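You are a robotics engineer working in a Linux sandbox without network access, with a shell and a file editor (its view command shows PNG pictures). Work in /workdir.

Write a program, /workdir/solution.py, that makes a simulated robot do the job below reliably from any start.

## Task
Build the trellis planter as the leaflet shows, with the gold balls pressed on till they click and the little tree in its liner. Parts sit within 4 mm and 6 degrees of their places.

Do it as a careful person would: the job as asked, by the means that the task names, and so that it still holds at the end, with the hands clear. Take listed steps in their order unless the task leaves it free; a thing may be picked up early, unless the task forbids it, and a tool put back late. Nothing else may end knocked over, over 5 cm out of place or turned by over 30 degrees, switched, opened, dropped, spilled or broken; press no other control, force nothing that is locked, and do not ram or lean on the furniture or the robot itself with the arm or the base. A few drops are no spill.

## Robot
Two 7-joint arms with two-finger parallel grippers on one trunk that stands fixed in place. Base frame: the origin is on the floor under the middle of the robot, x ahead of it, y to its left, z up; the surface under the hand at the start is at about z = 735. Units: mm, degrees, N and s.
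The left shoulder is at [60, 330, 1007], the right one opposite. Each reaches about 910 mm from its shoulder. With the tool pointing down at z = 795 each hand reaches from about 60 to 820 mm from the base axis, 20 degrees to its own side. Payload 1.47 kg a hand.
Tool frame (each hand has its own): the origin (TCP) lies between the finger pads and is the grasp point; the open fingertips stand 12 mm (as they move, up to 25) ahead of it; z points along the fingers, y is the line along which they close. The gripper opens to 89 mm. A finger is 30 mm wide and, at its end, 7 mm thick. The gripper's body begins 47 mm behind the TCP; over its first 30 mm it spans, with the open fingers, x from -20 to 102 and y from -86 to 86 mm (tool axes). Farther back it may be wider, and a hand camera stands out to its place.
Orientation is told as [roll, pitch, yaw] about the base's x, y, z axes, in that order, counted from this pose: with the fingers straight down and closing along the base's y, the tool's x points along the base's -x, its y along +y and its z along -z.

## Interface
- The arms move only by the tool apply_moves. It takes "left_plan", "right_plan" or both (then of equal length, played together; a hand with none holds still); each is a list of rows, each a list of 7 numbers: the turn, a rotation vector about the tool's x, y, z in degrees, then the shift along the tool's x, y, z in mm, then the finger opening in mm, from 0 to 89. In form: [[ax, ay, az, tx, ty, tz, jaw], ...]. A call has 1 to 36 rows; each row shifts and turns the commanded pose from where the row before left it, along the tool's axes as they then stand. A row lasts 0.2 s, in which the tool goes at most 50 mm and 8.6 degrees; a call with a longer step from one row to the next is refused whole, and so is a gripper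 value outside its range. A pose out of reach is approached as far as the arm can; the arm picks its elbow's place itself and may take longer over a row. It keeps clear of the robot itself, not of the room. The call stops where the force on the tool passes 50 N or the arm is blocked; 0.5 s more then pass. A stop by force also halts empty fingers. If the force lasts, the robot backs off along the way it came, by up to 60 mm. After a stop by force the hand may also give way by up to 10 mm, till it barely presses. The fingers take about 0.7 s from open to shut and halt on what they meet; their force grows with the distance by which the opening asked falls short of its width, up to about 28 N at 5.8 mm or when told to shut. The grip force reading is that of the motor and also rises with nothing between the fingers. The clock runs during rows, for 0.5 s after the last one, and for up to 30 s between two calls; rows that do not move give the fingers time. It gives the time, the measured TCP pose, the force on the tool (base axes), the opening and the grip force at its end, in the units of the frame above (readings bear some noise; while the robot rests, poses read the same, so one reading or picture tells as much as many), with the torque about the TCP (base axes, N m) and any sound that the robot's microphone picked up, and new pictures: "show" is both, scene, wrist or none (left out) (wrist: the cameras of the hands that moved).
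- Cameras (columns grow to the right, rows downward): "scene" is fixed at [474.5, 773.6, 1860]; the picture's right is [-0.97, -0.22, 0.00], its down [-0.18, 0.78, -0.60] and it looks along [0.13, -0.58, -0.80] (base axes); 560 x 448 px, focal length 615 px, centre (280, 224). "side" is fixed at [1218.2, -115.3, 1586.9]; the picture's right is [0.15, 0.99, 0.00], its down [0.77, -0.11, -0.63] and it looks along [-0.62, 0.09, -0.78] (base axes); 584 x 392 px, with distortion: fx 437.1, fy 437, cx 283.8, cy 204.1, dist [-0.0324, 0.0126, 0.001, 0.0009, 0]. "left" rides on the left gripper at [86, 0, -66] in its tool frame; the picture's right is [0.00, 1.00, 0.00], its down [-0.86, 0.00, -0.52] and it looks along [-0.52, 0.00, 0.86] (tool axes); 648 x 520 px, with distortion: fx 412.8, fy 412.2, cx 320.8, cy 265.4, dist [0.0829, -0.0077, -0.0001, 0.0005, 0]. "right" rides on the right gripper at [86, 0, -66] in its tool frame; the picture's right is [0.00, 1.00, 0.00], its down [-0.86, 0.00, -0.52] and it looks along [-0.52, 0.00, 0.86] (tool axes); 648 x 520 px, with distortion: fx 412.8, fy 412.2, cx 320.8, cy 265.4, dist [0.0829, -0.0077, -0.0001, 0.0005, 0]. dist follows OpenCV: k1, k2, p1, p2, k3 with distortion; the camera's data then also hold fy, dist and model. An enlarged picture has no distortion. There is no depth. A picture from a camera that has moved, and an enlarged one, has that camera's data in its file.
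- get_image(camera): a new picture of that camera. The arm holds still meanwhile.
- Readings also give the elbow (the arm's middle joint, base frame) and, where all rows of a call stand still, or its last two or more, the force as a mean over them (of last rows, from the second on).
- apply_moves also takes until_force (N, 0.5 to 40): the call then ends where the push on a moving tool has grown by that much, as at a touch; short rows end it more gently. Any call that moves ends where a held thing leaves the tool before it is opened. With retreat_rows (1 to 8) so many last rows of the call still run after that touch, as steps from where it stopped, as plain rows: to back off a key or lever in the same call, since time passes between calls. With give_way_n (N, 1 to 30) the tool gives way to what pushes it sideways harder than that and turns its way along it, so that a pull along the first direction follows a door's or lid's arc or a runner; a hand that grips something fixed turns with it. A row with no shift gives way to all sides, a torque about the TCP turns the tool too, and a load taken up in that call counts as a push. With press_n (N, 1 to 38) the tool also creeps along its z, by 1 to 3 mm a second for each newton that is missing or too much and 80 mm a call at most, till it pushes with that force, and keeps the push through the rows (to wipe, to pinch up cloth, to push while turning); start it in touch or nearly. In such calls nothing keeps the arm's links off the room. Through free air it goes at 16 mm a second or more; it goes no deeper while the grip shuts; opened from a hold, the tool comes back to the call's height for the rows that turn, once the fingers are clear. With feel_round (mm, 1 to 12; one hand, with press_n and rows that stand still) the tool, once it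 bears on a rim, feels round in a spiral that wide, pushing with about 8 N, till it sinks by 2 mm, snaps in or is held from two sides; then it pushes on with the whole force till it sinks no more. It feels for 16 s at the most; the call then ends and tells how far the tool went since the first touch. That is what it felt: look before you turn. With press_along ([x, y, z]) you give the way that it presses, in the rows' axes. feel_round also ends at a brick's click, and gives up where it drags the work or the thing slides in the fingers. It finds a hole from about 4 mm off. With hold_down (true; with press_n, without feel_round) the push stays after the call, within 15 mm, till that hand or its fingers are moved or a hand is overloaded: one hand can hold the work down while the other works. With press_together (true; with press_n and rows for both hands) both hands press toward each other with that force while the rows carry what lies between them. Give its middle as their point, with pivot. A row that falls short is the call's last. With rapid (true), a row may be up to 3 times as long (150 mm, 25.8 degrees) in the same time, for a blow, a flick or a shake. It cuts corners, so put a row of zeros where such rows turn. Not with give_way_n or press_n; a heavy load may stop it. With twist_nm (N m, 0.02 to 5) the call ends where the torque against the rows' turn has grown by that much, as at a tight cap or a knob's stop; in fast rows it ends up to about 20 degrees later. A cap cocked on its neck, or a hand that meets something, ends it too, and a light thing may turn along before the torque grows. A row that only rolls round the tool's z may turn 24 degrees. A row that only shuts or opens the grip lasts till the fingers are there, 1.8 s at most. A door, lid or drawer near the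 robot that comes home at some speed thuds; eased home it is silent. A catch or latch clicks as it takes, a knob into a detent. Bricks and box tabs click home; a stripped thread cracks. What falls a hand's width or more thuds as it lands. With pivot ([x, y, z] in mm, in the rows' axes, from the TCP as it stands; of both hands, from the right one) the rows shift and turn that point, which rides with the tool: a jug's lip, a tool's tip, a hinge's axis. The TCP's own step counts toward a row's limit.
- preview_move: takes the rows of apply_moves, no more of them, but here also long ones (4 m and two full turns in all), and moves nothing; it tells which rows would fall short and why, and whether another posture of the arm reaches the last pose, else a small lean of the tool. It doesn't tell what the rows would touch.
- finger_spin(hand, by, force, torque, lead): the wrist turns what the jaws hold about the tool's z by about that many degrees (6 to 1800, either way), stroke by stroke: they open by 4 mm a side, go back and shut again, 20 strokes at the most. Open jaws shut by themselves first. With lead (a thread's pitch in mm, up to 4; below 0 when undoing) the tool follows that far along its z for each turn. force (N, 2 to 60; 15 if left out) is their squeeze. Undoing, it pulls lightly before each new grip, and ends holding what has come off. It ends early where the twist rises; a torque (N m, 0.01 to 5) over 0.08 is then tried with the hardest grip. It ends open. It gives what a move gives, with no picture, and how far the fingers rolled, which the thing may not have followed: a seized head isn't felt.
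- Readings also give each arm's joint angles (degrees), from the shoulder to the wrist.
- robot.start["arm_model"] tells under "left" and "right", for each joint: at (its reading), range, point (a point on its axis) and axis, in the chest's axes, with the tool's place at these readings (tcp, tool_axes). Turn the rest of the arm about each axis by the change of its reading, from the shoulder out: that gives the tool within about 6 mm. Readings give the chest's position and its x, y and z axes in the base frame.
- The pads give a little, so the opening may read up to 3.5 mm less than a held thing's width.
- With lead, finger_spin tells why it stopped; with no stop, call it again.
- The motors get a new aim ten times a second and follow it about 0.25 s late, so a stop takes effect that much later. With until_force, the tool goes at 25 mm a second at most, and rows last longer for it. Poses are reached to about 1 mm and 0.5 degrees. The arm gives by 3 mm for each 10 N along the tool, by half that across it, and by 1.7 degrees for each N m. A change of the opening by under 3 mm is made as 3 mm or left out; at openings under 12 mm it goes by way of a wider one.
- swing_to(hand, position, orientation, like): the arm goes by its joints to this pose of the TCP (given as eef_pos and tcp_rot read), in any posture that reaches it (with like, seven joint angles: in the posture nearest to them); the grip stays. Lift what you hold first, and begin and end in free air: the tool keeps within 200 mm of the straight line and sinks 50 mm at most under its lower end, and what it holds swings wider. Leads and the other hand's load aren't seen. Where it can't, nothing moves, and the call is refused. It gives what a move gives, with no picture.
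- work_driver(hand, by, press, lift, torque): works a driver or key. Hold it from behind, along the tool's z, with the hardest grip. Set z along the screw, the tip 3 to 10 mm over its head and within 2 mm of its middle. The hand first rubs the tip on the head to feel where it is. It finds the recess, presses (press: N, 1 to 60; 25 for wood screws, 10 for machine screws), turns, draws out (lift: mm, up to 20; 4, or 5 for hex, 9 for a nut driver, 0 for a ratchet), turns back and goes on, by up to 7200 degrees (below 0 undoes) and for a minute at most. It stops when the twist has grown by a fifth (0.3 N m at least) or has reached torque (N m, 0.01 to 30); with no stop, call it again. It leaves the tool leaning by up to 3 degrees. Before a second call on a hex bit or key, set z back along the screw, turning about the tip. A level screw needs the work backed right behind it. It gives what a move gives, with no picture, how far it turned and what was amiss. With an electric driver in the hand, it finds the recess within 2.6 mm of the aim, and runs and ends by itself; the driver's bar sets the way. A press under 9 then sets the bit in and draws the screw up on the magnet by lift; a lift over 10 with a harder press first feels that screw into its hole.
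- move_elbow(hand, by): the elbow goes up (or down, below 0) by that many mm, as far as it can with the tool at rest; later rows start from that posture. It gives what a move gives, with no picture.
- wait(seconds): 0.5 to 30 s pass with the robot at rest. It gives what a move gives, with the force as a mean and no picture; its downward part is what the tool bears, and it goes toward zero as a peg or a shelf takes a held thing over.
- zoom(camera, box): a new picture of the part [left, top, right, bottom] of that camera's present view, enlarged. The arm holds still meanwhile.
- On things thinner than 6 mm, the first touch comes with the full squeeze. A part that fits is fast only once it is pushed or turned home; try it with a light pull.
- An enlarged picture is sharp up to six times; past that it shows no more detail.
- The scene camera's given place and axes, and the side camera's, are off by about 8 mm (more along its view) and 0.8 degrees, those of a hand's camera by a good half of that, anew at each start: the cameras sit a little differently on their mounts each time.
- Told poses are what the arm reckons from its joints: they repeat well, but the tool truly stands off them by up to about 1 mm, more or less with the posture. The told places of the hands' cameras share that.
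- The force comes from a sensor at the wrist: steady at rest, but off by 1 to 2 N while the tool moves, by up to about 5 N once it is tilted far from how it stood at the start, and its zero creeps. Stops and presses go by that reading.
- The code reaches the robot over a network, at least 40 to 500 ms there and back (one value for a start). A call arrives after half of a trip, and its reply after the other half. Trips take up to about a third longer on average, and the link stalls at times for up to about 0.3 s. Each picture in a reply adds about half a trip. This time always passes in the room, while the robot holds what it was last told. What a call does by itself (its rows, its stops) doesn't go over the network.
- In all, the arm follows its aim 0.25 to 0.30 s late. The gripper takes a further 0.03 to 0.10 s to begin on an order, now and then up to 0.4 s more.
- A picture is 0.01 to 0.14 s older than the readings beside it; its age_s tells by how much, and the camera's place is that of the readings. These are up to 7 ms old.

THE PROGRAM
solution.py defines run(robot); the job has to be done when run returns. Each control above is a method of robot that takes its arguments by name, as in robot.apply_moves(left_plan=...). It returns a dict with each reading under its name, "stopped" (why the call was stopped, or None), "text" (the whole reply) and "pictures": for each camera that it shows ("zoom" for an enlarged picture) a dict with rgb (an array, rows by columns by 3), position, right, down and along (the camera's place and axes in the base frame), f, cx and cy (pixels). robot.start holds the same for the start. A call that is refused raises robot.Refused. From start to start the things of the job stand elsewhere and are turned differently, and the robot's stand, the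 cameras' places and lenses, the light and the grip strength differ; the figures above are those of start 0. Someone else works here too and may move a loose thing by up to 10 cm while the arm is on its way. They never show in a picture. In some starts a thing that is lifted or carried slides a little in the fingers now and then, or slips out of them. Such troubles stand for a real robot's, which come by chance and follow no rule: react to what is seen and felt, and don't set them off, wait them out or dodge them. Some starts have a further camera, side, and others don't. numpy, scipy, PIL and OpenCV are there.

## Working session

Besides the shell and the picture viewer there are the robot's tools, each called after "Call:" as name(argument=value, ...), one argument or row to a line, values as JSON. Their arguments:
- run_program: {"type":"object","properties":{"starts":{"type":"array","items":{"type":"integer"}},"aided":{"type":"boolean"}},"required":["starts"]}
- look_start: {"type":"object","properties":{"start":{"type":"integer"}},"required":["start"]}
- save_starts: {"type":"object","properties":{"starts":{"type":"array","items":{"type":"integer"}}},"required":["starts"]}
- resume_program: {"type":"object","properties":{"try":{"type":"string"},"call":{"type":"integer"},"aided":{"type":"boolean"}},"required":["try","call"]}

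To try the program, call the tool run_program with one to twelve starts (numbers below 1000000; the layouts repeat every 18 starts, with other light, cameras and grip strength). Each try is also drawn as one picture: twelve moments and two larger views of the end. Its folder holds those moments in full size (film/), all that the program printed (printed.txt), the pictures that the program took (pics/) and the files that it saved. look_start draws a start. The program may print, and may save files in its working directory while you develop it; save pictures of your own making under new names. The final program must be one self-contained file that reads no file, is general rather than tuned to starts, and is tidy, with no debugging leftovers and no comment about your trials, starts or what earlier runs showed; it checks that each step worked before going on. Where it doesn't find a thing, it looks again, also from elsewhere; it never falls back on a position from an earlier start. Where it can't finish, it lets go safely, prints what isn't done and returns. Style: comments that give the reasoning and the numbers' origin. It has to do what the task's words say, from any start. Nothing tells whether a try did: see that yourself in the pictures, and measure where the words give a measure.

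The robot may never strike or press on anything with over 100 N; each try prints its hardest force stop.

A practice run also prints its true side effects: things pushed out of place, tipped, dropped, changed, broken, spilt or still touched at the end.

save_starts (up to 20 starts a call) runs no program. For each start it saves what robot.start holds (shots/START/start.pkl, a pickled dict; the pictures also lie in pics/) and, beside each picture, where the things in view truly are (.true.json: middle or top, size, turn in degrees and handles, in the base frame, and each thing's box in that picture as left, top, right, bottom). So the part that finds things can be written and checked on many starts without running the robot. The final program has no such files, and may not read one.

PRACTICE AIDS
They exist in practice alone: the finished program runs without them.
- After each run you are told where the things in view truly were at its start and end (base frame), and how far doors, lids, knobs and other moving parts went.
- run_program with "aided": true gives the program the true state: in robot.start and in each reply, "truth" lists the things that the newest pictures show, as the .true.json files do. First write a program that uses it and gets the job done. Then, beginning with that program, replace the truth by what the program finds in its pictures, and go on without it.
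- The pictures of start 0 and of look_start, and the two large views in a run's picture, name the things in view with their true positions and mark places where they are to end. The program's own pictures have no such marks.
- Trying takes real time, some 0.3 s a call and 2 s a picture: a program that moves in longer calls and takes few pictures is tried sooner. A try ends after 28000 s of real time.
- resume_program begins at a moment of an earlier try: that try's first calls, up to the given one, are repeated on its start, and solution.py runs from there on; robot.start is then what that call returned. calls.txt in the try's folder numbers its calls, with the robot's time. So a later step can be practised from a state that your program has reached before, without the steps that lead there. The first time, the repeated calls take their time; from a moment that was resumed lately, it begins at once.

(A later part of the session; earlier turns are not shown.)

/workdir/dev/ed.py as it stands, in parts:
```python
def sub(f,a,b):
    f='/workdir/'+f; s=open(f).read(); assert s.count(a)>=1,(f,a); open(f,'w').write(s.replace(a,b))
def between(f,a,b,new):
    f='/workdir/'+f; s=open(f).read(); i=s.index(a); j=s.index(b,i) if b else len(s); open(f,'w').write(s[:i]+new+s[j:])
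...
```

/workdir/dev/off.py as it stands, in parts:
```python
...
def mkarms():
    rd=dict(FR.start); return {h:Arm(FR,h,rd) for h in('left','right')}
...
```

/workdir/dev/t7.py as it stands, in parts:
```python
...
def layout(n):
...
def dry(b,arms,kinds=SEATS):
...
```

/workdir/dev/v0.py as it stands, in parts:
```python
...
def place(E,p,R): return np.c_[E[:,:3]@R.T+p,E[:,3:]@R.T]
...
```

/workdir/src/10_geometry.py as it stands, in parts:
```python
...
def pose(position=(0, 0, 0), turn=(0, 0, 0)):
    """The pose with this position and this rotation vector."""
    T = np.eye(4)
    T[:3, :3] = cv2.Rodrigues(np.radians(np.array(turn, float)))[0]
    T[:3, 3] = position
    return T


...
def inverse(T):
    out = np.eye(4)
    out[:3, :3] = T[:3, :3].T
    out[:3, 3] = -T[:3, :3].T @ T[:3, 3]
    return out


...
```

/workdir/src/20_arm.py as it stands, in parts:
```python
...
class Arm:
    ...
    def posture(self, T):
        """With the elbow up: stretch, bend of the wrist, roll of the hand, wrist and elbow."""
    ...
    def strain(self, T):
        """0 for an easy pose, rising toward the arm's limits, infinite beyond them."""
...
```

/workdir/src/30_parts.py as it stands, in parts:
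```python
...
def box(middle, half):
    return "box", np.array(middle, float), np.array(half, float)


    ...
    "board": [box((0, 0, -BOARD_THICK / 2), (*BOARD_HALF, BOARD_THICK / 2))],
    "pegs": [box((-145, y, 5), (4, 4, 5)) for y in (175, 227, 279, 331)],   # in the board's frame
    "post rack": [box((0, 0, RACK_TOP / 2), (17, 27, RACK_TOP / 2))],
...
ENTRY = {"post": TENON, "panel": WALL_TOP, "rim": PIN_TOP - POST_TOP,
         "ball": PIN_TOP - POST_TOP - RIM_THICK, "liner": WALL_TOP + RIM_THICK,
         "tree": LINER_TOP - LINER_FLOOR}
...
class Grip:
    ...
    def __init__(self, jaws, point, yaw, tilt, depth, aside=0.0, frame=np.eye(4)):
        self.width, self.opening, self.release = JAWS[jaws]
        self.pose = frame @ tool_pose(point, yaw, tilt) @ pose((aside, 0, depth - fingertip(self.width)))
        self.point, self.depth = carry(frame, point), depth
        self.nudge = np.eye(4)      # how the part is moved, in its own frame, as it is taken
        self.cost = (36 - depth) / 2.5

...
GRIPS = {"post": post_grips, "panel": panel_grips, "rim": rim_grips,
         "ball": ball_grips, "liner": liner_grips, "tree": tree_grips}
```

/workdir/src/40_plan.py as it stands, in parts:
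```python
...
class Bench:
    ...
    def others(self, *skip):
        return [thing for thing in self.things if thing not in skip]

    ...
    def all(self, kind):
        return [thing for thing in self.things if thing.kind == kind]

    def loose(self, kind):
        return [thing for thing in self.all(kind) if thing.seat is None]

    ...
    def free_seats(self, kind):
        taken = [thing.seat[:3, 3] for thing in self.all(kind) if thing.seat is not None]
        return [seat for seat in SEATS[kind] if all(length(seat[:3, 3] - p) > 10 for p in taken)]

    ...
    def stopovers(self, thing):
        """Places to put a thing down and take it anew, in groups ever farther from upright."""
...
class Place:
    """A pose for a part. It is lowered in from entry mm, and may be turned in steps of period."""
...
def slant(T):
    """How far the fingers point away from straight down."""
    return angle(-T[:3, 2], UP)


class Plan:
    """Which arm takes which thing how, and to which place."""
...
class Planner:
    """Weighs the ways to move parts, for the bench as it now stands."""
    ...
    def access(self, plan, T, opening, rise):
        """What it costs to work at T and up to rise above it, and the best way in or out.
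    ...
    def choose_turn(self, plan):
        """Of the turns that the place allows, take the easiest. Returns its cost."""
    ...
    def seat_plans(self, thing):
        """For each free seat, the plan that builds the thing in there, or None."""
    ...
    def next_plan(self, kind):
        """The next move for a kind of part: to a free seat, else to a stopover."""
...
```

```bash
cd /workdir && cat dev/hooks.py dev/drops.py dev/t7.py dev/t12.py dev/off.py dev/ed.py dev/mk.sh dev/show.py; nproc
```

```text
import pickle as _pk, time as _tm, traceback as _tb
np.set_printoptions(precision=1,suppress=True,linewidth=260)
_F=open('log.txt','w'); _T0=_tm.time()
def _log(*a): print(*a,file=_F,flush=True)
class Spy:
    def __init__(s,robot):
        s.r=robot; s.start=robot.start; s.Refused=robot.Refused; s.n=0; s.truth=robot.start.get('truth') or []; s.time=0; s.prev=[]
    def __getattr__(s,name):
        def call(**kw):
            s.n+=1
            if s.n>900 or _tm.time()-_T0>2400: raise SystemError('dev cap')
            try: o=getattr(s.r,name)(**kw)
            except s.r.Refused as e:
                _log(s.n,name,'REFUSED',e); raise
            if o.get('pictures'): s.prev=s.truth; s.truth=o.get('truth') or []
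            h=kw.get('hand') or ('left' if 'left_plan' in kw else 'right' if 'right_plan' in kw else None)
            if h and 'time_s' in o:
                s.time=o['time_s']
                op=' '.join(f'{k[:5]}={v}' for k,v in kw.items() if k in('until_force','press_n','feel_round'))
                _log(str(s.n),name[:2],h[0],'%.0f'%o['time_s'],len(kw.get(h+'_plan',[])),op,*[str(x).replace(',','') for x in (o[h+'_eef_pos'],o[h+'_tcp_rot'],'F',o[h+'_contact_force'],'w',o[h+'_width'],o[h+'_finger_force'],'q',np.round(o[h+'_joint angles']).astype(int).tolist())],(o['stopped'] or '').replace("the force on the tool changed by as much as was asked; the commanded pose now lies on the row's line, as far along as the tool got",'TOUCH'),o.get('heard') or '')
            elif o.get('heard'): _log(s.n,name,o['heard'])
            return o
        return call
_H={'post':68,'panel':49,'rim':4.5,'liner':60,'tree':108,'ball':16.5,'base':-11}
_vi=View.__init__
def _init(s,picture,arm):
    _vi(s,picture,arm); s.raw=picture; s.rd={k:v for k,v in arm.readings.items() if k.startswith(('left_','right_'))}; s.n=_S.n; s.truth=_S.truth
View.__init__=_init
def _pack(v): return dict(pic={**v.raw,'rgb':cv2.imencode('.jpg',v.raw['rgb'],[1,97,cv2.IMWRITE_JPEG_SAMPLING_FACTOR,cv2.IMWRITE_JPEG_SAMPLING_FACTOR_444])[1]},rd=v.rd,hand=v.arm.name,told=v.told,n=v.n,truth=v.truth)
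def _save(tag,views,**kw):
    _pk.dump(dict(views=[_pack(v) for v in views],things=[(t.kind,t.pose,t.seat) for t in _B.bench.things],arms={a.name:(a.camera,a.bias,a.cast) for a in _B.arms},**kw),open(f'{_S.n:04d}_{tag}.pkl','wb'))
def _vs(kind,T,views):
    c=carry(T,(0,0,_H[kind])); tr=[t for v in views for t in v.truth if kind in t['name']]
    if not tr: return ''
    t=min(tr,key=lambda t:length(t['centre']-c)); return 'vs %s tilt %.1f/%s'%(c-t['centre'],angle(T[:3,2],UP),t['tilt'])
def DEBUG(kind,ok,q,T=None,s=0,n=0):
    if kind=='cal': _log('CAL n',ok,'rms %.2f'%q.fun.std(),q.x[:3],q.x[3:6]*10)
    elif ok or q>.5: _log('FIND',kind,ok,'q %.2f n %d s %.2f'%(q,n,s),T[:3,3],'tilt %.0f'%angle(T[:3,2],UP))
_ts=Builder.take_stock
def _take(s,views,*a):
    _save('stock',views); return _ts(s,views,*a)
Builder.take_stock=_take
_bi=Builder.__init__
def _binit(s,robot):
    global _B
    _B=s; _bi(s,robot)
Builder.__init__=_binit
def NOTE(tag,a=None,b=None):
    if tag=='plan': _log('PLAN',a.thing.kind,a.arm.name,a.thing.position,'tilt %.0f'%a.thing.tilt,'->',a.goal[:3,3],'grip',a.grip.tilt,'cost %.1f'%a.cost,'nudged'*a.nudged)
    elif tag=='watch': _log('  watch q %.2f n %d'%(a.quality,a.count),a.change[:3])
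    elif isinstance(a,Match):
        _log(' ',tag.upper(),a.kind,'q %.2f n %d'%(a.quality,a.count),a.change,_vs(a.kind,a.pose,b))
        _save(tag+'_'+a.kind,b,kind=a.kind,guess=a.guess,frame=a.frame,pose=a.pose,others=[(t.kind,t.pose) for t in a.others])
    elif tag=='trouble': _log('TROUBLE',_S.n,a); print('   at call',_S.n)
    else: _log(' ',tag.upper(),a,np.round(b,1) if b is not None else '')
_run=run
def run(robot):
    global _S
    _S=Spy(robot)
    try: _run(_S)
    except Exception as e:
        _log(_tb.format_exc()); print('CRASH',repr(e)[:150])

# practice: let go of chosen parts on their way
_TREES=[(760,-327),(667,-64),(648,-339),(718,-385),(693,-364),(640,-136),(779,-430),(735,-342),(743,-411),(685,-317),(794,-154),(644,-338),(684,-240),(652,-350),(690,-342),(723,-393),(643,-285),(721,-287)]
_LINERS=[(660,-194),(792,-85),(705,-164),(672,-185),(834,-167),(814,-130),(697,-266),(701,-160),(685,-244),(750,-159),(666,-101),(801,-266),(738,-62),(797,-269),(734,-160),(707,-210),(788,-152),(671,-56)]
_D=dict(left=None,moves={},plan={})
_prep=Builder.prepare
def _prepare(s):
    _prep(s); t,l=s.bench.all('tree')[0].position[:2],s.bench.all('liner')[0].position[:2]
    n=int(np.argmin([length(t-a)+length(l-b) for a,b in zip(_TREES,_LINERS)])); _D['plan']=DROPS.get(n,{}); _log('LAYOUT',n,_D['plan'])
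    _D['rng']=np.random.default_rng(int(abs(s.robot.start['left_eef_pos'][0])*10))
Builder.prepare=_prepare
_mv=Builder.move
def _move(s,plan):
    k=plan.thing.kind; _D['left']=None
    if plan.entry and plan.thing.tilt<20:
        i=_D['moves'][k]=_D['moves'].get(k,-1)+1
        if i in _D['plan'].get(k,()): _D['left']=int(_D['rng'].integers(4,38))
    try: _mv(s,plan)
    finally: _D['left']=None
Builder.move=_move
_pl=Arm.play
def _play(s,rows,**o):
    if _D['left'] is not None and _B.carrying and _B.carrying.arm is s:
        if _D['left']<len(rows):
            n=_D['left']; _D['left']=None; _log('DROP')
            s.readings.update(s.robot.apply_moves(**{s.name+'_plan':[[*r,0 if i<n else min(s.width+8,89)] for i,r in enumerate((rows+[STILL]*4)[:n+4])]}))
            _pl(s,[STILL]); raise Slipped('practice drop')
        _D['left']-=len(rows)
    return _pl(s,rows,**o)
Arm.play=_play
_adv=Builder.advance
class _Skip(Exception): pass
def _advance(s,kind):
    try: _adv(s,kind)
    except Trouble as e:
        if _D['plan'] and SKIP and ('no loose' in str(e) or 'neither' in str(e)): _log('SKIP',e); raise _Skip()
        raise
Builder.advance=_advance
_fa=Builder.fit_all
def _fit(s,kind):
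    ks=list(SEATS)
    if _D['plan'] and ks.index(kind)>max(map(ks.index,_D['plan'])): return
    try: _fa(s,kind)
    except _Skip:
        if kind in('post','rim'): raise Trouble('skip')
Builder.fit_all=_fit
"""planner-only dry run on the true layouts"""
from off import *
NAMES={'grooved post':('post',68),'trellis panel':('panel',49),'planter rim':('rim',4.0),'zinc liner':('liner',60),'silk box tree':('tree',108),'ball finial':('ball',16)}
def layout(n):
    th={}
    for f in glob.glob(f'/workdir/shots/{n}/pics/*.true.json'):
        for t in json.load(open(f))['things']: th[(t['name'],tuple(t['centre']))]=t
    b=Bench()
    for t in th.values():
        if t['name'] in NAMES:
            k,h=NAMES[t['name']]; T=pose(t['centre'],(0,0,t['yaw']))@pose(turn=(t['tilt'],0,0))@pose((0,0,-h)); x=b.add(k,T)
            if k in('post','panel','rim'): b.add(k+' rack',T if k=='panel' else pose(x.position))
    y0=b.all('rim')[0].position[1]; b.base=b.add('base',pose((615,y0,767))); b.add('board',pose((695,y0,745))); b.add('pegs',pose((695,y0,745)))
    return b
def setpose(a,T):
    a.readings[a.name+'_eef_pos']=T[:3,3]; a.readings[a.name+'_tcp_rot']=Rotation.from_matrix((T@FINGERS_DOWN)[:3,:3]).as_euler('xyz',degrees=True)
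def dry(b,arms,kinds=SEATS):
    for a in arms:
        off=np.array([-300,400*a.side,330]); a.rest=camera_at(b.base.position+off,heading(-off),-35); setpose(a,a.rest)
    for kind in kinds:
        k=0
        while b.free_seats(kind) and k<7:
            k+=1
            try:
                p=Planner(b,arms).next_plan(kind); a=p.arm; a.jaw=a.readings[a.name+'_width']=p.grip.opening
                print(kind[:2]+('*' if p.thing.fallen else '')+('' if p.place.is_seat else '>spot%s'%p.goal[:2,3]),a.name[0],'%d/%d %.1f'%(angle(-p.pick[:3,2],UP),slant(p.goal@p.grip.pose),p.cost)+' d%.0f'%p.grip.depth*p.thing.fallen+('n%.0f'%length(turn_between(p.grip.nudge,np.eye(4))))*(length(p.grip.nudge[:3,3])>0),end='; ')
                r=b.route(a,a.within_reach(shifted(p.pick,p.way_in*70))); setpose(a,p.lifted)
                T=p.goal@p.grip.pose; r+=b.route(a,shifted(T,UP*(p.place.entry+HOVER)),(p.thing,p.held)); setpose(a,a.within_reach(shifted(T,p.way_out*70)))
                bad=[a.posture(T)[:3] for T in r if not 12<a.posture(T)[1]<128 or abs(a.posture(T)[2])>165]
                if bad: print('[ROUTE',np.array(bad[len(bad)//2]),']',end='')
            except Trouble as e: print('TROUBLE',e,end=''); return
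            p.thing.pose=p.goal
            if p.place.is_seat: p.thing.seat=inverse(b.base.pose)@p.goal
if __name__=='__main__':
  for n in sys.argv[1:]:
    t=time.time(); print(n,end=': '); dry(layout(n),list(mkarms().values())); print('cpu %.0f'%(time.time()-t))
"""offline: take_stock / follow_base on saved stock pkls"""
from t8 import *
lib.NOTE=lambda t,a,b: print('   ',t,'%.2f'%a,b)
for f in sys.argv[1:]:
    d=load(f); B=Builder(FR); B.bench=b=d['bench']; t=time.time()
    out=[]
    for a in d['arms'].values():
        pts=carry(b.base.pose,[(x,y,0) for x in (-25,25) for y in (-25,25)])
        p=np.vstack([sample(v.logs,v.project(pts)[None])[0] for v in d['views'] if v.arm is a and v.sees(pts).all()]); a.cast=np.median(p-p[:,1:2],0)-SAGE
    lib.DEBUG=lambda kind,ok,q,T=None,s=0,n=0: out.append('%s%s %.2f%s'%('' if ok else '!',kind[:2],q,str(np.round(vs(kind,T,d['views'])[0]).astype(int)).replace(' ','') if ok and length(vs(kind,T,d['views'])[0])>3 else '')) if (ok and (kind in('ball','liner','tree') or q<.7)) or (not ok and q>.48) else None
    if b.built():
        true=b.base.pose; B.follow_base(d['views'])
        b.base.pose=shifted(true@spin(20),(60,-50,0))
        for x in b.built(): x.pose=b.base.pose@x.seat
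        B.follow_base(d['views']); print('   refound',(b.base.pose-true)[:3,3],turn_between(b.base.pose,true))
    B.take_stock(d['views']); print(f[-16:-10],'; '.join(out),'cpu %.0f'%(time.time()-t))
import sys,os,glob,pickle,time,json
src=''.join(open(f).read() for f in sorted(glob.glob('/workdir/src/[1-7]*.py')))
D_=f'/tmp/lib{os.getpid()}'; os.makedirs(D_,exist_ok=True); open(D_+'/lib.py','w').write(src); sys.path.insert(0,D_)
from lib import *
np.set_printoptions(precision=1,suppress=True,linewidth=220)
class FR: start=pickle.load(open('/workdir/shots/0/start.pkl','rb'))
def mkarms():
    rd=dict(FR.start); return {h:Arm(FR,h,rd) for h in('left','right')}
def loadv(f,arms):
    pic,rd,meta=pickle.load(open(f,'rb')); a=arms[meta['hand']]; a.readings.update(rd)
    if not isinstance(pic['rgb'],np.ndarray) or pic['rgb'].ndim<3: pic['rgb']=cv2.imdecode(pic['rgb'],1)
    v=View(pic,a); v.meta=meta; v.rgb=pic['rgb']; v.name=os.path.basename(f); return v
def draw(v,items,others=(),crop=True,size=400):
    S=3; im=cv2.resize((255*(v.rgb/255.)**0.7).astype(np.uint8),None,fx=S,fy=S,interpolation=cv2.INTER_CUBIC); allp=[]
    for kind,T,col in items:
        e=v.visible_edges(kind,T,[o for o in others if o.pose is not T])
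        if len(e):
            p,_=v.trace(e,T); allp.append(p)
            for q in p: cv2.circle(im,(int((q[0]+.5)*S),int((q[1]+.5)*S)),2 if crop else 3,col,-1)
    if crop and allp:
        p=np.vstack(allp)*S; c=(p.min(0)+p.max(0))/2; h=(p.max(0)-p.min(0)).max()/2+30
        im=cv2.getRectSubPix(im,(int(2*h),int(2*h)),tuple(c)); im=cv2.resize(im,(size,size),interpolation=cv2.INTER_AREA)
    else: im=cv2.resize(im,(size,size if crop else size*520//648),interpolation=cv2.INTER_AREA)
    im=np.ascontiguousarray(im[::-1,::-1]); cv2.putText(im,v.name[:-4],(3,14),0,0.5,(255,255,0)); return im
def sheet(ims,f,cols=4):
    while len(ims)%cols: ims=ims+[ims[0]*0]
    cv2.imwrite(f,np.vstack([np.hstack(ims[i:i+cols]) for i in range(0,len(ims),cols)])[...,::-1])
def load(f):
    """new format: returns dict with views, bench, arms"""
    d=pickle.load(open(f,'rb')); arms=mkarms()
    for n,(c,b,*k) in d['arms'].items(): arms[n].camera=c; arms[n].bias=b; arms[n].cast=k[0] if k else np.zeros(3)
    vs=[]
    for p in d['views']:
        a=arms[p['hand']]; a.readings.update(p['rd']); pic=dict(p['pic']); pic['rgb']=cv2.imdecode(pic['rgb'],1)
        v=View(pic,a); v.told=p['told']; v.rgb=pic['rgb']; v.truth=p['truth']; v.name=f.split('_start')[-1].replace('/',' ')[:-4]+p['hand'][0]+'.pkl'; vs.append(v)
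    for p in d['views'][:1]: arms[p['hand']].readings.update(p['rd'])
    if len(vs)==2: vs[1].mind(vs[0].arm)
    b=Bench()
    for k,T,s in d['things']: b.add(k,T).seat=s
    b.base=b.all('base')[0]; bd=b.all('board')[0]; b.table=bd.pose[2,3]-10; b.front=bd.pose[0,3]-BOARD_HALF[0]-35
    d.update(views=vs,bench=b,arms=arms)
    if 'others' in d: d['others']=[Thing(k,T) for k,T in d['others']]
    return d
def sub(f,a,b):
    f='/workdir/'+f; s=open(f).read(); assert s.count(a)>=1,(f,a); open(f,'w').write(s.replace(a,b))
def between(f,a,b,new):
    f='/workdir/'+f; s=open(f).read(); i=s.index(a); j=s.index(b,i) if b else len(s); open(f,'w').write(s[:i]+new+s[j:])
G,A,K,P,V,F,J=('src/'+n+'.py' for n in ('10_geometry','20_arm','30_parts','40_plan','50_vision','60_find','70_job'))
#!/bin/bash
cd /workdir; cat src/[0-9]*.py dev/hooks.py > solution.py; python3 -m py_compile solution.py && echo built
from off import *
ims=[]
for f in sys.argv[2:]:
    d=load(f)
    for v in d['views']: ims.append(draw(v,[(d['kind'],d['guess'],(255,0,0)),(d['kind'],d['pose'],(0,255,255))],d['others'],size=380))
sheet(ims,sys.argv[1])
2
```

```bash
cd /workdir/dev && python3 - <<'E'
from ed import *
sub(K,'"pegs": [box((-145, y, 5), (4, 4, 5)) for y in (175, 227, 279, 331)],','"pegs": [box((-140, y, 4), (4, 4, 4)) for y in (162, 217, 272, 327)],')
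E
(python3 t7.py 6 4 8 > /tmp/o1 2>&1 &  python3 t7.py 13 14 15 > /tmp/o2 2>&1; wait); cat /tmp/o1 /tmp/o2; diff <(sed -n '/^def panel_grips/,/^def rim_grips/p' ../src_v011/30_parts.py) /dev/null | head -60; sed -n '/^def ball_grips/,/^def liner_grips/p' ../src_v011/30_parts.py; sed -n '/^class Plan/,$p' ../src_v011/40_plan.py | head -120
```

```text
6: po r 0/0 7.6; po r 0/0 7.6; po r 0/0 7.6; po r 0/0 7.6; pa l 9/9 9.1; pa l 11/9 9.4n6; pa l 19/19 10.1; pa>spot[625. 170.] l 30/29 12.4n6; pa r 19/19 10.4; ri r 14/14 13.8n0; ba l 0/0 10.1; ba r 19/19 11.6; ba l 19/19 12.4; ba*>spot[638.1 322.6] l 29/49 17.8 d5; ba l 29/29 13.1; li r 0/0 14.1; tr r 19/19 6.3; cpu 21
4: po r 0/0 7.6; po r 0/0 7.6; po r 0/0 7.6; po r 9/9 8.0; pa l 0/0 8.9; pa l 0/0 8.9; pa l 9/9 9.2; pa l 11/9 11.9n6; ri r 19/19 15.0n0; ba l 0/0 10.1; ba r 0/0 10.2; ba l 9/9 10.6; ba*>spot[527.4 453.3] l 39/39 17.4 d6; ba l 0/0 10.5; li>spot[ 750. -160.] r 29/29 12.3; li r 0/0 14.2; tr r 9/9 5.8; cpu 23
8: po r 0/0 7.6; po r 0/0 7.6; po r 0/0 7.6; po r 9/9 7.8; pa l 0/0 8.9; pa l 0/0 8.9; pa l 9/9 10.2; pa l 20/19 13.3n6; ri r 19/19 14.4n0; ba l 0/0 10.3; ba l 0/0 12.4; ba l 9/9 13.3; ba*>spot[624.  401.5] l 39/38 17.4 d6; ba l 19/19 12.1; li r 0/0 14.1; tr r 9/9 5.8; cpu 18
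13: po r 0/0 7.6; po r 0/0 7.6; po r 0/0 7.6; po r 19/19 8.5; pa l 0/0 8.9; pa l 0/0 8.9; pa l 9/9 9.2; pa l 11/9 11.9n6; ri r 19/19 15.0n0; ba l 0/0 10.1; ba l 0/0 10.1; ba l 9/9 10.2; ba*>spot[603.8 372.9] l 40/38 17.4 d6; ba l 9/9 11.7; li r 0/0 15.9; tr r 9/9 5.8; cpu 19
14: po r 0/0 7.6; po r 0/0 7.6; po r 0/0 7.6; po r 9/9 8.0; pa l 0/0 8.9; pa l 0/0 8.9; pa l 9/9 9.2; pa l 11/9 11.9n6; ri l 19/19 15.4n0; ba l 0/0 10.1; ba l 0/0 10.1; ba l 19/19 12.5; ba*>spot[623.6 446.2] l 29/48 17.7 d5; ba l 9/9 11.7; li r 0/0 14.1; tr r 9/9 5.8; cpu 16
15: po r 0/0 7.6; po r 0/0 7.6; po r 0/0 7.6; po r 9/9 7.8; pa l 0/0 8.9; pa l 0/0 8.9; pa l 9/9 10.2; pa l 20/19 13.3n6; ri r 14/14 14.8n0; ba r 0/0 10.1; ba l 0/0 10.1; ba r 0/0 12.4; ba*>spot[545.4 387.2] l 40/38 17.4 d6; ba l 9/9 10.6; li r 0/0 14.1; tr r 9/9 5.8; cpu 22
class Plan:
    """Which arm takes which thing how, and to which pose."""

    def __init__(self, arm, thing, grip, nudge, entry):
        self.arm, self.thing, self.grip, self.entry = arm, thing, grip, entry
        self.nudged = nudge is not None
        self.nudge = nudge if self.nudged else np.eye(4)
        self.held = inverse(grip.pose)      # the part in the tool's frame
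        self.way_in = self.way_out = self.goal = None
        slant = angle(-self.pick[:3, 2], UP)
        # Best is an upright hand with a deep grip, which outlasts a slide in the fingers.
        self.cost = np.inf if slant > 56 else (
            (slant / 35) ** 2 + (grip.tilt / 35) ** 2 + (22 - grip.depth) / 2.5
            + length(self.nudge[:3, 3]) / 10 + self.nudged)

    @property
    def pick(self):
        return self.thing.pose @ self.nudge @ self.grip.pose

    @property
    def lift(self):
        """The tool's poses from the pick till the part hangs free and upright."""
        part = self.thing.pose @ self.nudge
        if not self.thing.lies:
            return [shifted(self.pick, 30 * part[:3, 2])]
        # It is raised about its foot, which rises a little more than it takes to clear the table.
        turn = -lean_to(part[:3, 2])
        return [shifted(turned(self.pick, turn * share, part[:3, 3]), UP * rise)
                for share, rise in ((0.1, 8), (0.4, 18), (0.7, 24), (1, 30))]


def nudges(thing, grip):
    """Small moves of a part in its rack, in its own frame, that may make a grip possible."""
    if thing.kind == "panel":
        # In its slot (6.2 wide, 16 deep) a panel rocks by 5.5 degrees: 30 mm more reach.
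        return [inverse(thing.pose) @ levelled(thing.pose) @ turned(np.eye(4), (a, 0, 0), 8 * UP)
                for a in (-5.5, 5.5)]
    if thing.kind == "rim":
        # Beside the strips that the rim lies on there is no room for a finger till it is slid over.
        return [pose(by * unit(grip.point * [1, 1, 0])) for by in (9, 22)]
    return []


class Planner:
    """Weighs the ways to move parts, for the bench as it now stands."""

    def __init__(self, bench, arms):
        self.bench, self.arms = bench, arms
        self.weighed = {}       # many plans share a tool pose

    def access(self, plan, T, opening, rise):
        """What it costs to work at T and up to rise above it, and the best way in or out.

        The way, straight up or back along the fingers, always lies in the plane of the pads.
        """
        arm, key = plan.arm, (plan.arm.name, opening, (T.round(2) + 0.0).tobytes())
        if key not in self.weighed:
            strain = max(arm.strain(T), arm.strain(shifted(T, UP * rise)))
            room, best = 0.5, None
            for way in (-T[:3, 2], unit(UP - T[2, 1] * T[:3, 1])):
                if strain < np.inf and room < 12:
                    poses = [shifted(T, UP * h) for h in np.linspace(0, rise, 2 + int(rise / 30))]
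                    poses += [shifted(T, way * d) for d in (12, 25, 45, 70)]
                    here = min(self.bench.room(arm, poses, opening, plan.thing), 12)
                    if here > room:
                        room, best = here, way
                if plan.thing.kind == "tree" or T[2, 2] < -0.999:   # a crown may stand over the hand
                    break
            self.weighed[key] = (np.inf if best is None else strain + (12 - room) / 6), best
        return self.weighed[key]

    def choose_turn(self, plan, goal):
        """Of the turns at the goal that leave the part the same, take the easiest. Returns its cost."""
        period, grasp = SAME_AFTER[plan.thing.kind], inverse(plan.held)
        first = -heading(grasp[:3, 1]) if period < 90 else 0    # round parts: count from the grip
        least = np.inf
        for turn in range(0, 360, period):
            end = goal @ spin(first + turn)
            cost, way = self.access(plan, end @ grasp, plan.grip.release, plan.entry + 10)
            if cost < least:
                least, plan.goal, plan.way_out = cost, end, way
        return least

    def best_plan(self, thing, goal, entry):
        """The easiest way to bring a thing to goal, coming down on it from entry mm; or None."""
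        plans = [Plan(arm, thing, grip, nudge, entry) for grip in grips(thing)
                 for nudge in [None] + nudges(thing, grip) for arm in self.arms]
        best, least = None, np.inf
        for plan in sorted(plans, key=lambda plan: plan.cost):
            if plan.cost < least:
                cost, plan.way_in = self.access(plan, plan.pick, plan.grip.opening, 20)
                plan.cost += cost
            if plan.cost < least:
                plan.cost += max(map(plan.arm.strain, plan.lift)) / 2 + self.choose_turn(plan, goal)
            if plan.cost < least:
                best, least = plan, plan.cost
        return best

    def seat_plans(self, thing):
        """For each free seat, the plan that builds the thing in there, or None."""
        # A lying ball can be held by the very fingertips only, so it is first stood up.
        too_loose = thing.kind == "ball" and thing.lies
        return [None if too_loose else
                self.best_plan(thing, self.bench.base.pose @ seat, ENTRY[thing.kind])
                for seat in self.bench.free_seats(thing.kind)]

    def stopover(self, thing):
        """A plan that stands a thing where a new grip or the other hand gets it to a seat; or None."""
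        for spot in self.bench.free_spots(thing):
            plan = self.best_plan(thing, spot, 0)
            if plan:
                before, thing.pose = thing.pose, plan.goal
                onward = self.seat_plans(thing)
                thing.pose = before
                if any(onward):
                    return plan
        return None

    def next_plan(self, kind):
        """The next move for a kind of part: to a free seat, else to a stopover."""
```

```bash
cd /workdir && sed -n '/^class Grip/,$p' src_v011/30_parts.py; ls -d tries/* runs/* 2>/dev/null | head -80 | tr '\n' ' '; ls
```

```text
class Grip:
    """A way to hold a part: the tool's pose in the part's frame, and the jaw's openings."""

    def __init__(self, point, yaw, tilt, jaws, depth, aside=0.0):
        self.width, self.opening, self.release = jaws      # holding, taking, letting go
        # The point lies between the pads, depth mm behind the fingertips.
        self.pose = tool_pose(point, yaw, tilt) @ pose((aside, 0, depth - fingertip(self.width)))
        self.point, self.tilt, self.depth = np.array(point, float), tilt, depth


def depth_for(below, slant, aside=0.0):
    """The grip depth at which a slanted fingertip's lower corner is this far below the grip point."""
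    slant = np.radians(abs(slant))
    return (below - (15 - abs(aside)) * np.sin(slant)) / np.cos(slant)


def grips(thing):
    """All ways to hold a part. They are as deep as its surroundings allow.

    The tool may tilt about its closing line: the pads still lie flat on the part, and the
    arm reaches some 4 mm farther for each degree. A lying part is held slantwise, so that
    the hand stays above it both as it lies and once it is upright.
    """
    kind, all_round = thing.kind, range(0, 360, 15)
    tilts = [s * t for t in ((40, 50, 60, 70, 80) if thing.lies else (0, 10, 20, 30, 40))
             for s in ((1, -1) if t else (1,))]
    if kind == "post":
        return [Grip((0, 0, POST_TOP - 24), yaw, tilt, (21, 33, 30),
                     depth_for(POST_HALF - 3, 90 - abs(tilt)) if thing.lies else 17)
                for yaw in range(0, 360, 90) for tilt in tilts]
    if kind == "panel":
        return [Grip((0, 0, PANEL_TOP - 28), yaw, tilt, (4.6, 25, 14), 17)
                for yaw in (0, 180) for tilt in tilts]
    if kind == "rim":       # across the middle of a bar; the shallow grip is for a rim off its rack
        return [Grip(carry(spin(bar), (0, RIM_BAR, RIM_THICK / 2)), bar + flip, tilt,
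                     (23, 33, 32), depth_for(below, tilt))
                for bar in range(0, 360, 90) for flip in (0, 180)
                for below, most in ((15, 40), (3, 20)) for tilt in range(-most, most + 1, 5)]
    if kind == "ball" and thing.lies:   # near the pads' lower corner, which must clear the table
        return [Grip((0, 0, BALL_MIDDLE), yaw, tilt, (24, 38, 33), 6,
                     np.sign(tilt) * np.clip(0.3 * (62 - abs(tilt)), 0, 6))
                for yaw in all_round for tilt in tilts]
    if kind == "ball":      # the shallow grip is for a ball that stands beside the board
        return [Grip((0, 0, BALL_MIDDLE), yaw, tilt, (24, 38, 33),
                     depth_for(below, tilt, 2 * np.sign(tilt)), 2 * np.sign(tilt))
                for yaw in all_round for below, count in ((18.5, 9), (9, 3))
                for tilt in tilts[:count]]
    if kind == "liner":
        # It is as wide as the open jaws, so it is held by its wall, which bows by 3 mm across
        # a pad. The shallow grip stays above the planter's rim.
        return [Grip(carry(spin(at), (0, LINER_RADIUS - 3, LINER_TOP - depth)), at + flip, tilt,
                     (6, 20, 12), depth)
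                for at in all_round for flip in (0, 180)
                for depth, count in ((9, 7), (4, 1)) for tilt in tilts[:count]]
    if thing.lies:          # by the trunk, close to the pot's weight
        return [Grip((0, 0, POT_TOP + 31), yaw, tilt, (12, 36, 30), 12)
                for yaw in all_round for tilt in tilts[4:]]
    # The tree hangs straight from its crown, and the hand stays clear of the planter.
    return [Grip((0, 0, CROWN_MIDDLE), yaw, tilt, (52, WIDE_OPEN, WIDE_OPEN), 22)
            for yaw in all_round for tilt in tilts]


runs/002_start0 runs/003_start0 runs/004_start0 runs/005_start0 runs/005_start1 runs/006_start1 runs/006_start13 runs/006_start17 runs/006_start3 runs/006_start4 runs/006_start8 runs/007_start0 runs/007_start1 runs/008_start2 runs/008_start3 runs/008_start4 runs/008_start5 runs/008_start6 runs/008_start7 runs/009_start1 runs/009_start11 runs/009_start15 runs/009_start3 runs/009_start6 runs/009_start8 runs/011_start18 runs/011_start20 runs/011_start21 runs/011_start23 runs/011_start25 runs/011_start26 runs/011_start27 runs/011_start28 runs/011_start30 runs/011_start32 runs/011_start34 runs/011_start35 __pycache__
dev
pics
runs
shots
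solution.py
src
src_v011
start0
```

```bash
cd /workdir && grep -h PLAN runs/009_start6/log.txt runs/009_start6/*/log.txt 2>/dev/null | cut -c1-150; grep -A22 'PLAN ball.*tilt 7' runs/011_start26/log.txt | sed 's/ q \[[^]]*\]//' | cut -c1-170; ls runs/011_start26 | head -5; cd dev; python3 - <<'E'
from t7 import *
b=layout(8); arms=list(mkarms().values())
ball=[x for x in b.all('ball') if x.fallen][0]
pl=Planner(b,arms); place=b.stopovers(ball)[0][0]
print(ball.pose[:3,2],ball.position,place.pose[:3,3])
out=[]
for g in GRIPS['ball'](ball):
    p=Plan(arms[0],ball,g,place)
    if p.cost<np.inf:
        c1,_=pl.access(p,p.pick,g.opening,20); c2=pl.choose_turn(p)
        out.append((round(p.cost+c1+c2,1),round(slant(p.pick)),round(slant(place.pose@g.pose)),round(g.depth,1),round(c1,1),round(c2,1)))
print(sorted(out))
E
```

```text
PLAN post right [ 559.6 -438.5  745.1] tilt 0 -> [672.6 -52.9 751. ] grip 0 cost 2.0 
PLAN post right [ 559.4 -282.5  745.3] tilt 0 -> [ 672.6 -168.9  751. ] grip 0 cost 2.0 
PLAN post right [ 559.8 -334.9  745.4] tilt 0 -> [ 556.6 -168.9  751. ] grip 0 cost 2.0 
PLAN post right [ 559.8 -387.1  745. ] tilt 0 -> [556.6 -52.9 751. ] grip 0 cost 2.0 
PLAN panel left [682.4 169.3 745.3] tilt 0 -> [ 556.6 -110.9  767. ] grip 10 cost 2.2 
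PLAN panel left [740.2 169.8 744.3] tilt 1 -> [614.6 -52.9 767. ] grip 10 cost 3.3 
PLAN panel right [626.7 169.5 745. ] tilt 1 -> [ 672.6 -110.9  767. ] grip 20 cost 3.5 
PLAN panel left [798.5 169.2 744.8] tilt 0 -> [ 614.6 -168.9  767. ] grip 20 cost 6.5 nudged
PLAN rim right [ 793.6 -110.8  759.6] tilt 0 -> [ 614.6 -110.9  867. ] grip 15 cost 8.1 nudged
PLAN ball left [681.5  50.3 745. ] tilt 0 -> [556.6 -52.9 876. ] grip 0 cost 4.5 
PLAN ball right [600.5   0.1 744.3] tilt 0 -> [ 556.6 -168.9  876. ] grip -20 cost 6.1 
PLAN ball left [770.6   8.4 745.2] tilt 1 -> [672.6 -52.9 876. ] grip 20 cost 6.8 
PLAN ball left [633.6 341.8 741. ] tilt 78 -> [637.1 321.6 735. ] grip 60 cost 12.8 
PLAN ball left [637.9 323.2 734.4] tilt 0 -> [ 672.6 -168.9  876. ] grip 30 cost 7.6 
PLAN liner right [ 696.7 -267.   746.2] tilt 0 -> [ 614.6 -110.9  767. ] grip 0 cost 8.5 
PLAN tree right [ 779.8 -431.4  747.8] tilt 1 -> [ 614.6 -110.9  770. ] grip 20 cost 0.7 
PLAN tree right [ 773.2 -437.3  748.2] tilt 1 -> [ 614.6 -110.9  770. ] grip 20 cost 0.7 
PLAN tree right [ 768.3 -439.5  748.2] tilt 0 -> [ 614.6 -110.9  770. ] grip 20 cost 0.7 
PLAN tree right [ 778.7 -452.6  747.6] tilt 1 -> [ 614.6 -110.9  770. ] grip 20 cost 0.7 
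PLAN tree right [ 776.5 -450.   747.9] tilt 1 -> [ 614.6 -110.9  770. ] grip 20 cost 0.7 
PLAN tree right [ 779.2 -440.4  748.1] tilt 1 -> [ 614.6 -110.9  770. ] grip 20 cost 0.7 
PLAN ball left [620.2 412.4 742.1] tilt 78 -> [627.5 393.2 734.9] grip 60 cost 12.7 
416 ap l 910 36  [636.4 368.3 946.5] [0.1 -18.3 111.1] F [-0.2 -0.6 0.3] w 37.4 0.0  
417 ap l 912 6  [636.2 368.0 829.8] [0.2 -18.2 111.0] F [0.0 -0.8 0.0] w 37.4 0.1  
  PRE ball q 0.82 n 66 [-0.5 -0.3 -0.   0.   0.   0.7] vs [-0.6  0.  -0.6] tilt 78.2/79
420 ap l 916 3  [634.0 373.5 809.9] [0.2 -18.2 111.5] F [0.0 -0.8 -0.1] w 37.4 0.1  
421 ap l 919 12 until=6 [630.3 386.5 764.1] [0.2 -18.2 111.5] F [0.0 -0.8 0.2] w 37.4 0.1  
422 ap l 920 1  [630.2 386.4 764.1] [0.2 -18.2 111.5] F [0.0 -0.7 0.0] w 23.4 27.2  
423 ap l 924 13  [613.1 426.6 803.0] [-0.7 60.0 110.9] F [-0.2 -0.8 0.1] w 23.4 26.7  
424 ap l 927 11  [627.3 409.6 789.7] [0.8 60.0 90.6] F [-0.2 -0.9 -0.1] w 23.4 27.2  
  watch q 0.91 n 68 [-0.4 -0.5 -0.4]
  GAUGE ball q 0.97 n 96 [ 0.9  0.6  0.2 -0.3 -4.2 -0. ] vs [-0.6  0.6  0.4] tilt 4.2/2
429 ap l 933 7  [628.7 409.1 788.5] [0.3 64.2 90.1] F [-0.2 -0.9 0.0] w 23.4 26.6  
  watch q 0.91 n 68 [-0.4 -0.5 -0.4]
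  GAUGE ball q 0.96 n 95 [ 0.   0.   0.1  0.2 -0.1  0. ] vs [-1.2  1.2  0.4] tilt 0.1/3
  ENTERED True 24.0
434 ap l 939 6 until=5 [628.2 409.1 771.6] [0.3 64.2 90.1] F [-0.3 -1.0 -0.2] w 23.4 26.9  
435 ap l 941 11 until=4 [628.1 408.9 764.9] [0.3 64.2 90.1] F [-0.1 -0.9 0.5] w 23.4 26.6 stopped in row 8 (left hand): TOUCH 
  LOWERED True 0.4
436 ap l 942 1  [628.0 408.9 764.9] [0.3 64.2 90.1] F [-0.3 -0.9 0.1] w 32.9 0.0  
437 ap l 945 9  [628.1 470.2 799.2] [0.2 64.2 90.1] F [-0.2 -1.1 -0.1] w 32.9 0.0  
  watch q 0.91 n 68 [-0.5 -0.4 -0.4]
  INSPECT ball q 0.95 n 138 [-0.2 -1.   0.  -0.1  0.1  0. ] vs [-0.8  0.1  0.4] tilt 0.1/0
PLAN ball left [627.2 392.1 734.9] tilt 0 -> [ 672.7 -118.   875.9] grip 20 cost 6.5 
0069_stock.pkl
0073_pre_post.pkl
0082_gauge_post.pkl
0092_inspect_post.pkl
0095_pre_post.pkl
[-0.4  0.9  0.2] [632.4 382.7 742.9] [624.  401.5 735. ]
[(np.float64(17.4), 40, 39, np.float64(5.5), np.float64(1.4), np.float64(1.2)), (np.float64(17.4), 40, 39, np.float64(5.5), np.float64(1.4), np.float64(1.2)), (np.float64(17.8), 30, 49, np.float64(5.1), np.float64(1.4), np.float64(1.4)), (np.float64(18.3), 20, 59, np.float64(5.5), np.float64(1.5), np.float64(1.5)), (np.float64(18.8), 20, 60, np.float64(5.5), np.float64(1.5), np.float64(1.9)), (np.float64(19.9), 20, 60, np.float64(5.5), np.float64(1.5), np.float64(3.0)), (np.float64(inf), 0, 79, np.float64(10.0), np.float64(1.6), inf), (np.float64(inf), 0, 79, np.float64(10.0), np.float64(1.6), inf), (np.float64(inf), 0, 79, np.float64(10.0), np.float64(1.6), inf), (np.float64(inf), 0, 79, np.float64(10.0), np.float64(1.6), inf), (np.float64(inf), 0, 79, np.float64(10.0), np.float64(1.6), inf), (np.float64(inf), 0, 79, np.float64(10.0), np.float64(1.6), inf), (np.float64(inf), 0, 79, np.float64(10.0), np.float64(1.6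), inf), (np.float64(inf), 0, 79, np.float64(10.0), np.float64(1.6), inf), (np.float64(inf), 0, 79, np.float64(10.0), np.float64(1.6), inf), (np.float64(inf), 0, 79, np.float64(10.0), np.float64(2.1), inf), (np.float64(inf), 10, 69, np.float64(7.5), np.float64(1.5), inf), (np.float64(inf), 10, 69, np.float64(7.5), np.float64(1.5), inf), (np.float64(inf), 10, 69, np.float64(7.5), np.float64(1.5), inf), (np.float64(inf), 10, 69, np.float64(7.5), np.float64(1.5), inf), (np.float64(inf), 10, 69, np.float64(7.5), np.float64(1.5), inf), (np.float64(inf), 10, 69, np.float64(7.5), np.float64(1.5), inf), (np.float64(inf), 10, 70, np.float64(7.5), np.float64(1.5), inf), (np.float64(inf), 10, 70, np.float64(7.5), np.float64(1.5), inf), (np.float64(inf), 10, 70, np.float64(7.5), np.float64(1.5), inf), (np.float64(inf), 10, 70, np.float64(7.5), np.float64(1.8), inf), (np.float64(inf), 20, 59, np.float64(5.5), np.float64(1.5), inf), (np.float64(inf), 20, 60, np.float64(5.5), np.float64(1.5), inf), (np.float64(inf), 20, 60, np.float64(5.5), np.float64(1.5), inf), (np.float64(inf), 20, 62, np.float64(5.5), np.float64(1.5), inf), (np.float64(inf), 20, 62, np.float64(5.5), np.float64(1.5), inf), (np.float64(inf), 20, 62, np.float64(5.5), np.float64(1.5), inf), (np.float64(inf), 20, 62, np.float64(5.5), np.float64(1.5), inf), (np.float64(inf), 30, 49, np.float64(5.1), np.float64(1.4), inf), (np.float64(inf), 30, 50, np.float64(5.1), np.float64(1.4), inf), (np.float64(inf), 30, 50, np.float64(5.1), np.float64(1.4), inf), (np.float64(inf), 30, 50, np.float64(5.1), np.float64(1.4), inf), (np.float64(inf), 30, 50, np.float64(5.1), np.float64(1.4), inf), (np.float64(inf), 30, 54, np.float64(5.1), np.float64(1.4), inf), (np.float64(inf), 30, 54, np.float64(5.1), np.float64(1.6), inf), (np.float64(inf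), 30, 54, np.float64(5.1), np.float64(1.8), inf), (np.float64(inf), 30, 54, np.float64(5.1), np.float64(1.8), inf), (np.float64(inf), 40, 41, np.float64(5.5), np.float64(1.4), inf), (np.float64(inf), 40, 41, np.float64(5.5), np.float64(1.4), inf), (np.float64(inf), 40, 41, np.float64(5.5), np.float64(1.4), inf), (np.float64(inf), 40, 41, np.float64(5.5), np.float64(1.5), inf), (np.float64(inf), 40, 46, np.float64(5.5), np.float64(1.4), inf), (np.float64(inf), 40, 46, np.float64(5.5), np.float64(1.7), inf), (np.float64(inf), 40, 46, np.float64(5.5), np.float64(1.7), inf), (np.float64(inf), 40, 46, np.float64(5.5), np.float64(1.7), inf)]
```

```bash
cd /workdir/dev && python3 - <<'E'
from ed import *
sub(K,"self.cost = (36 - depth) / 2.5","self.cost = (36 - depth + abs(aside)) / 2.5")
E
python3 - <<'E'
from t7 import *
b=layout(6); arms=list(mkarms().values())
dry(b,arms,['post']); print()
for i in range(3):
    pl=Planner(b,arms)
    print([ (b.base.pose@s)[:2,3].tolist() for s in b.free_seats('panel')])
    for t in b.loose('panel'):
        print(t.position,[ '%s %d %.1f'%(p.arm.name[0],slant(p.pick),p.cost) if p else None for p in pl.seat_plans(t)])
    p=pl.next_plan('panel'); p.thing.pose=p.goal; p.thing.seat=inverse(b.base.pose)@p.goal
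E
```

```text
po r 0/0 7.6; po r 0/0 7.6; po r 0/0 7.6; po r 0/0 7.6; 
[[615.0, -52.0], [557.0, -110.0], [615.0, -168.0], [673.0, -110.00000000000001]]
[625. 170. 745.] ['l 9 9.1', 'l 9 9.1', 'r 11 10.6', 'r 11 10.6']
[683. 170. 745.] ['l 9 9.1', 'l 9 9.1', 'l 19 11.7', None]
[741. 170. 745.] ['l 9 9.7', 'l 9 9.7', 'l 19 11.9', None]
[799. 170. 745.] [None, None, None, None]
[[557.0, -110.0], [615.0, -168.0], [673.0, -110.00000000000001]]
[625. 170. 745.] ['l 9 7.8', 'l 19 10.1', 'r 19 10.4']
[741. 170. 745.] ['l 11 9.4', 'l 20 11.9', None]
[799. 170. 745.] [None, None, None]
[[615.0, -168.0], [673.0, -110.00000000000001]]
[625. 170. 745.] ['l 19 10.1', 'r 19 10.4']
[799. 170. 745.] [None, None]
```

```bash
cd /workdir/dev && python3 - <<'E'
from ed import *
between(P,"        table = [self.seat_plans(thing) for thing in things]","        if not any(plans):\n            plans = [self.stopover",'''        cleared = copy.copy(self.bench)
        cleared.things = self.bench.others(*things)
        now = [self.seat_plans(thing) for thing in things]
        later = [plans if all(plans) or len(things) == 1 else Planner(cleared, self.arms).seat_plans(thing)
                 for thing, plans in zip(things, now)]
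        # Parts are paired with seats as a whole, so that none is left with a seat it can't reach,
        # not even once its fellows are out of the way.
        costs = [[a.cost if a else b.cost + 2 if b else 99 for a, b in zip(*rows)] for rows in zip(now, later)]
        plans = [now[i][j] for i, j in zip(*optimize.linear_sum_assignment(costs))]
        if not any(plans):
            plans = sum(now, [])
''')
E
(python3 t7.py 6 0 12 > /tmp/o1 2>&1 &  python3 t7.py 13 2 7 > /tmp/o2 2>&1; wait); cat /tmp/o1 /tmp/o2
```

```text
6: po r 0/0 7.6; po r 0/0 7.6; po r 0/0 7.6; po r 0/0 7.6; pa l 9/9 9.1; pa l 11/9 9.4n6; pa l 19/19 10.1; pa>spot[625. 170.] l 30/29 12.4n6; pa r 19/19 10.4; ri r 14/14 13.8n0; ba l 0/0 10.1; ba r 19/19 12.4; ba l 19/19 13.2; ba*>spot[638.1 322.6] l 19/58 18.6 d6; ba l 29/29 13.9; li r 0/0 14.1; tr r 19/19 6.3; cpu 22
0: po r 0/0 7.6; po r 0/0 7.6; po r 0/0 7.6; po r 9/9 8.0; pa l 0/0 8.9; pa l 0/0 8.9; pa l 9/9 10.1; pa l 11/9 11.0n6; ri r 19/19 15.0n0; ba l 0/0 10.1; ba l 0/0 10.1; ba r 0/0 10.2; ba l 29/29 14.0; li r 0/0 14.1; tr r 9/9 5.8; cpu 18
12: po l 0/0 7.6; po r 0/0 7.6; po r 9/9 7.8; po r 9/9 7.8; pa l 0/0 8.9; pa l 0/0 8.9; pa l 0/0 9.0; pa l 11/9 11.0n6; ri l 14/14 14.0n0; ba l 0/0 10.1; ba l 0/0 10.1; ba l 0/0 10.1; ba l 19/19 12.8; li r 0/0 16.3; tr r 19/19 6.3; cpu 23
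13: po r 0/0 7.6; po r 0/0 7.6; po r 0/0 7.6; po r 19/19 8.5; pa l 0/0 8.9; pa l 0/0 8.9; pa l 9/9 10.1; pa l 11/9 11.0n6; ri r 19/19 15.0n0; ba l 0/0 10.1; ba l 0/0 10.1; ba l 0/0 10.5; ba*>spot[603.8 372.9] l 20/58 18.9 d6; ba l 9/9 12.5; li r 0/0 15.9; tr r 9/9 5.8; cpu 19
2: po r 0/0 7.6; po r 0/0 7.6; po r 0/0 7.6; po r 19/19 9.9; pa l 0/0 8.9; pa l 0/0 8.9; pa l 9/9 10.1; pa l 11/9 11.0n6; ri l 19/19 15.4n0; ba l 0/0 10.1; ba l 0/0 10.1; ba l 9/9 11.4; ba r 19/19 12.8; li r 0/0 14.1; tr r 9/9 5.8; cpu 28
7: po r 0/0 7.6; po r 0/0 7.6; po r 0/0 7.6; po r 9/9 8.0; pa l 0/0 8.9; pa l 0/0 8.9; pa l 9/9 10.1; pa l 11/9 11.0n6; ri l 19/19 15.4n0; ba l 0/0 10.1; ba l 0/0 10.1; ba l 9/9 11.4; ba l 29/29 13.9; li r 0/0 14.1; tr r 9/9 5.8; cpu 18
```

```bash
cd /workdir/dev && python3 - <<'E'
from t7 import *
b=layout(6); arms=list(mkarms().values())
dry(b,arms,['post']); print()
for i in range(3):
    c=copy.copy(b); c.things=b.others(*b.loose('panel')); pl=Planner(c,arms)
    print([ (b.base.pose@s)[:2,3].tolist() for s in b.free_seats('panel')])
    for t in b.loose('panel'):
        print(t.position,[ '%s %d %.1f'%(p.arm.name[0],slant(p.pick),p.cost) if p else None for p in pl.seat_plans(t)])
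    if i==2: break
    p=Planner(b,arms).next_plan('panel'); p.thing.pose=p.goal; p.thing.seat=inverse(b.base.pose)@p.goal
t=b.loose('panel')[-1]; place=Place(b.base.pose@b.free_seats('panel')[0],ENTRY['panel'],180,True)
for g in GRIPS['panel'](t):
    p=Plan(arms[0],t,g,place); c1,_=pl.access(p,p.pick,g.opening,20); c2=pl.choose_turn(p)
    if c1<99 or c2<99: print(round(slant(p.pick)),g.opening,round(c1,1),round(c2,1),arms[0].strain(p.lifted),arms[0].posture(p.lifted)[0])
E
```

```text
po r 0/0 7.6; po r 0/0 7.6; po r 0/0 7.6; po r 0/0 7.6; 
[[615.0, -52.0], [557.0, -110.0], [615.0, -168.0], [673.0, -110.00000000000001]]
[625. 170. 745.] ['l 9 7.8', 'l 9 7.8', 'l 19 10.1', 'r 19 10.4']
[683. 170. 745.] ['l 9 7.8', 'l 9 7.8', 'l 19 10.1', None]
[741. 170. 745.] ['l 9 8.4', 'l 9 8.4', 'l 19 10.3', None]
[799. 170. 745.] [None, None, None, None]
[[615.0, -52.0], [615.0, -168.0], [673.0, -110.00000000000001]]
[625. 170. 745.] ['l 9 7.8', 'l 19 10.1', 'r 19 10.4']
[741. 170. 745.] ['l 9 8.4', 'l 19 10.3', None]
[799. 170. 745.] [None, None, None]
[[615.0, -168.0], [673.0, -110.00000000000001]]
[625. 170. 745.] ['l 19 10.1', 'r 19 10.4']
[799. 170. 745.] [None, None]
20 25 inf 2.2 inf 670.8527018792097
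20 25 inf 1.9 inf 708.8595297008223
20 25 inf 2.2 inf 708.8595297008223
20 25 inf 1.9 inf 670.8527018792097
40 31.252235453640317 1.2 inf 1.0712397071563418 636.7809926789085
30 31.252235453640317 1.1 inf 1.0600819345050922 636.5020483626273
21 31.252235453640317 inf 2.2 inf 702.8958537343124
21 31.252235453640317 inf 2.2 1.1691863104240066 639.2296577606002
21 31.252235453640317 inf 1.9 inf 740.2957205533822
21 31.252235453640317 inf 1.9 inf 677.7376193216132
21 31.252235453640317 inf 2.2 inf 740.2957205533822
21 31.252235453640317 inf 2.2 inf 677.7376193216132
21 31.252235453640317 inf 1.9 inf 702.8958537343124
21 31.252235453640317 inf 1.9 1.1691863104240066 639.2296577606002
30 31.252235453640317 1.1 inf 1.0600819345050922 636.5020483626273
40 31.252235453640317 1.2 inf 1.0712397071563418 636.7809926789085
```

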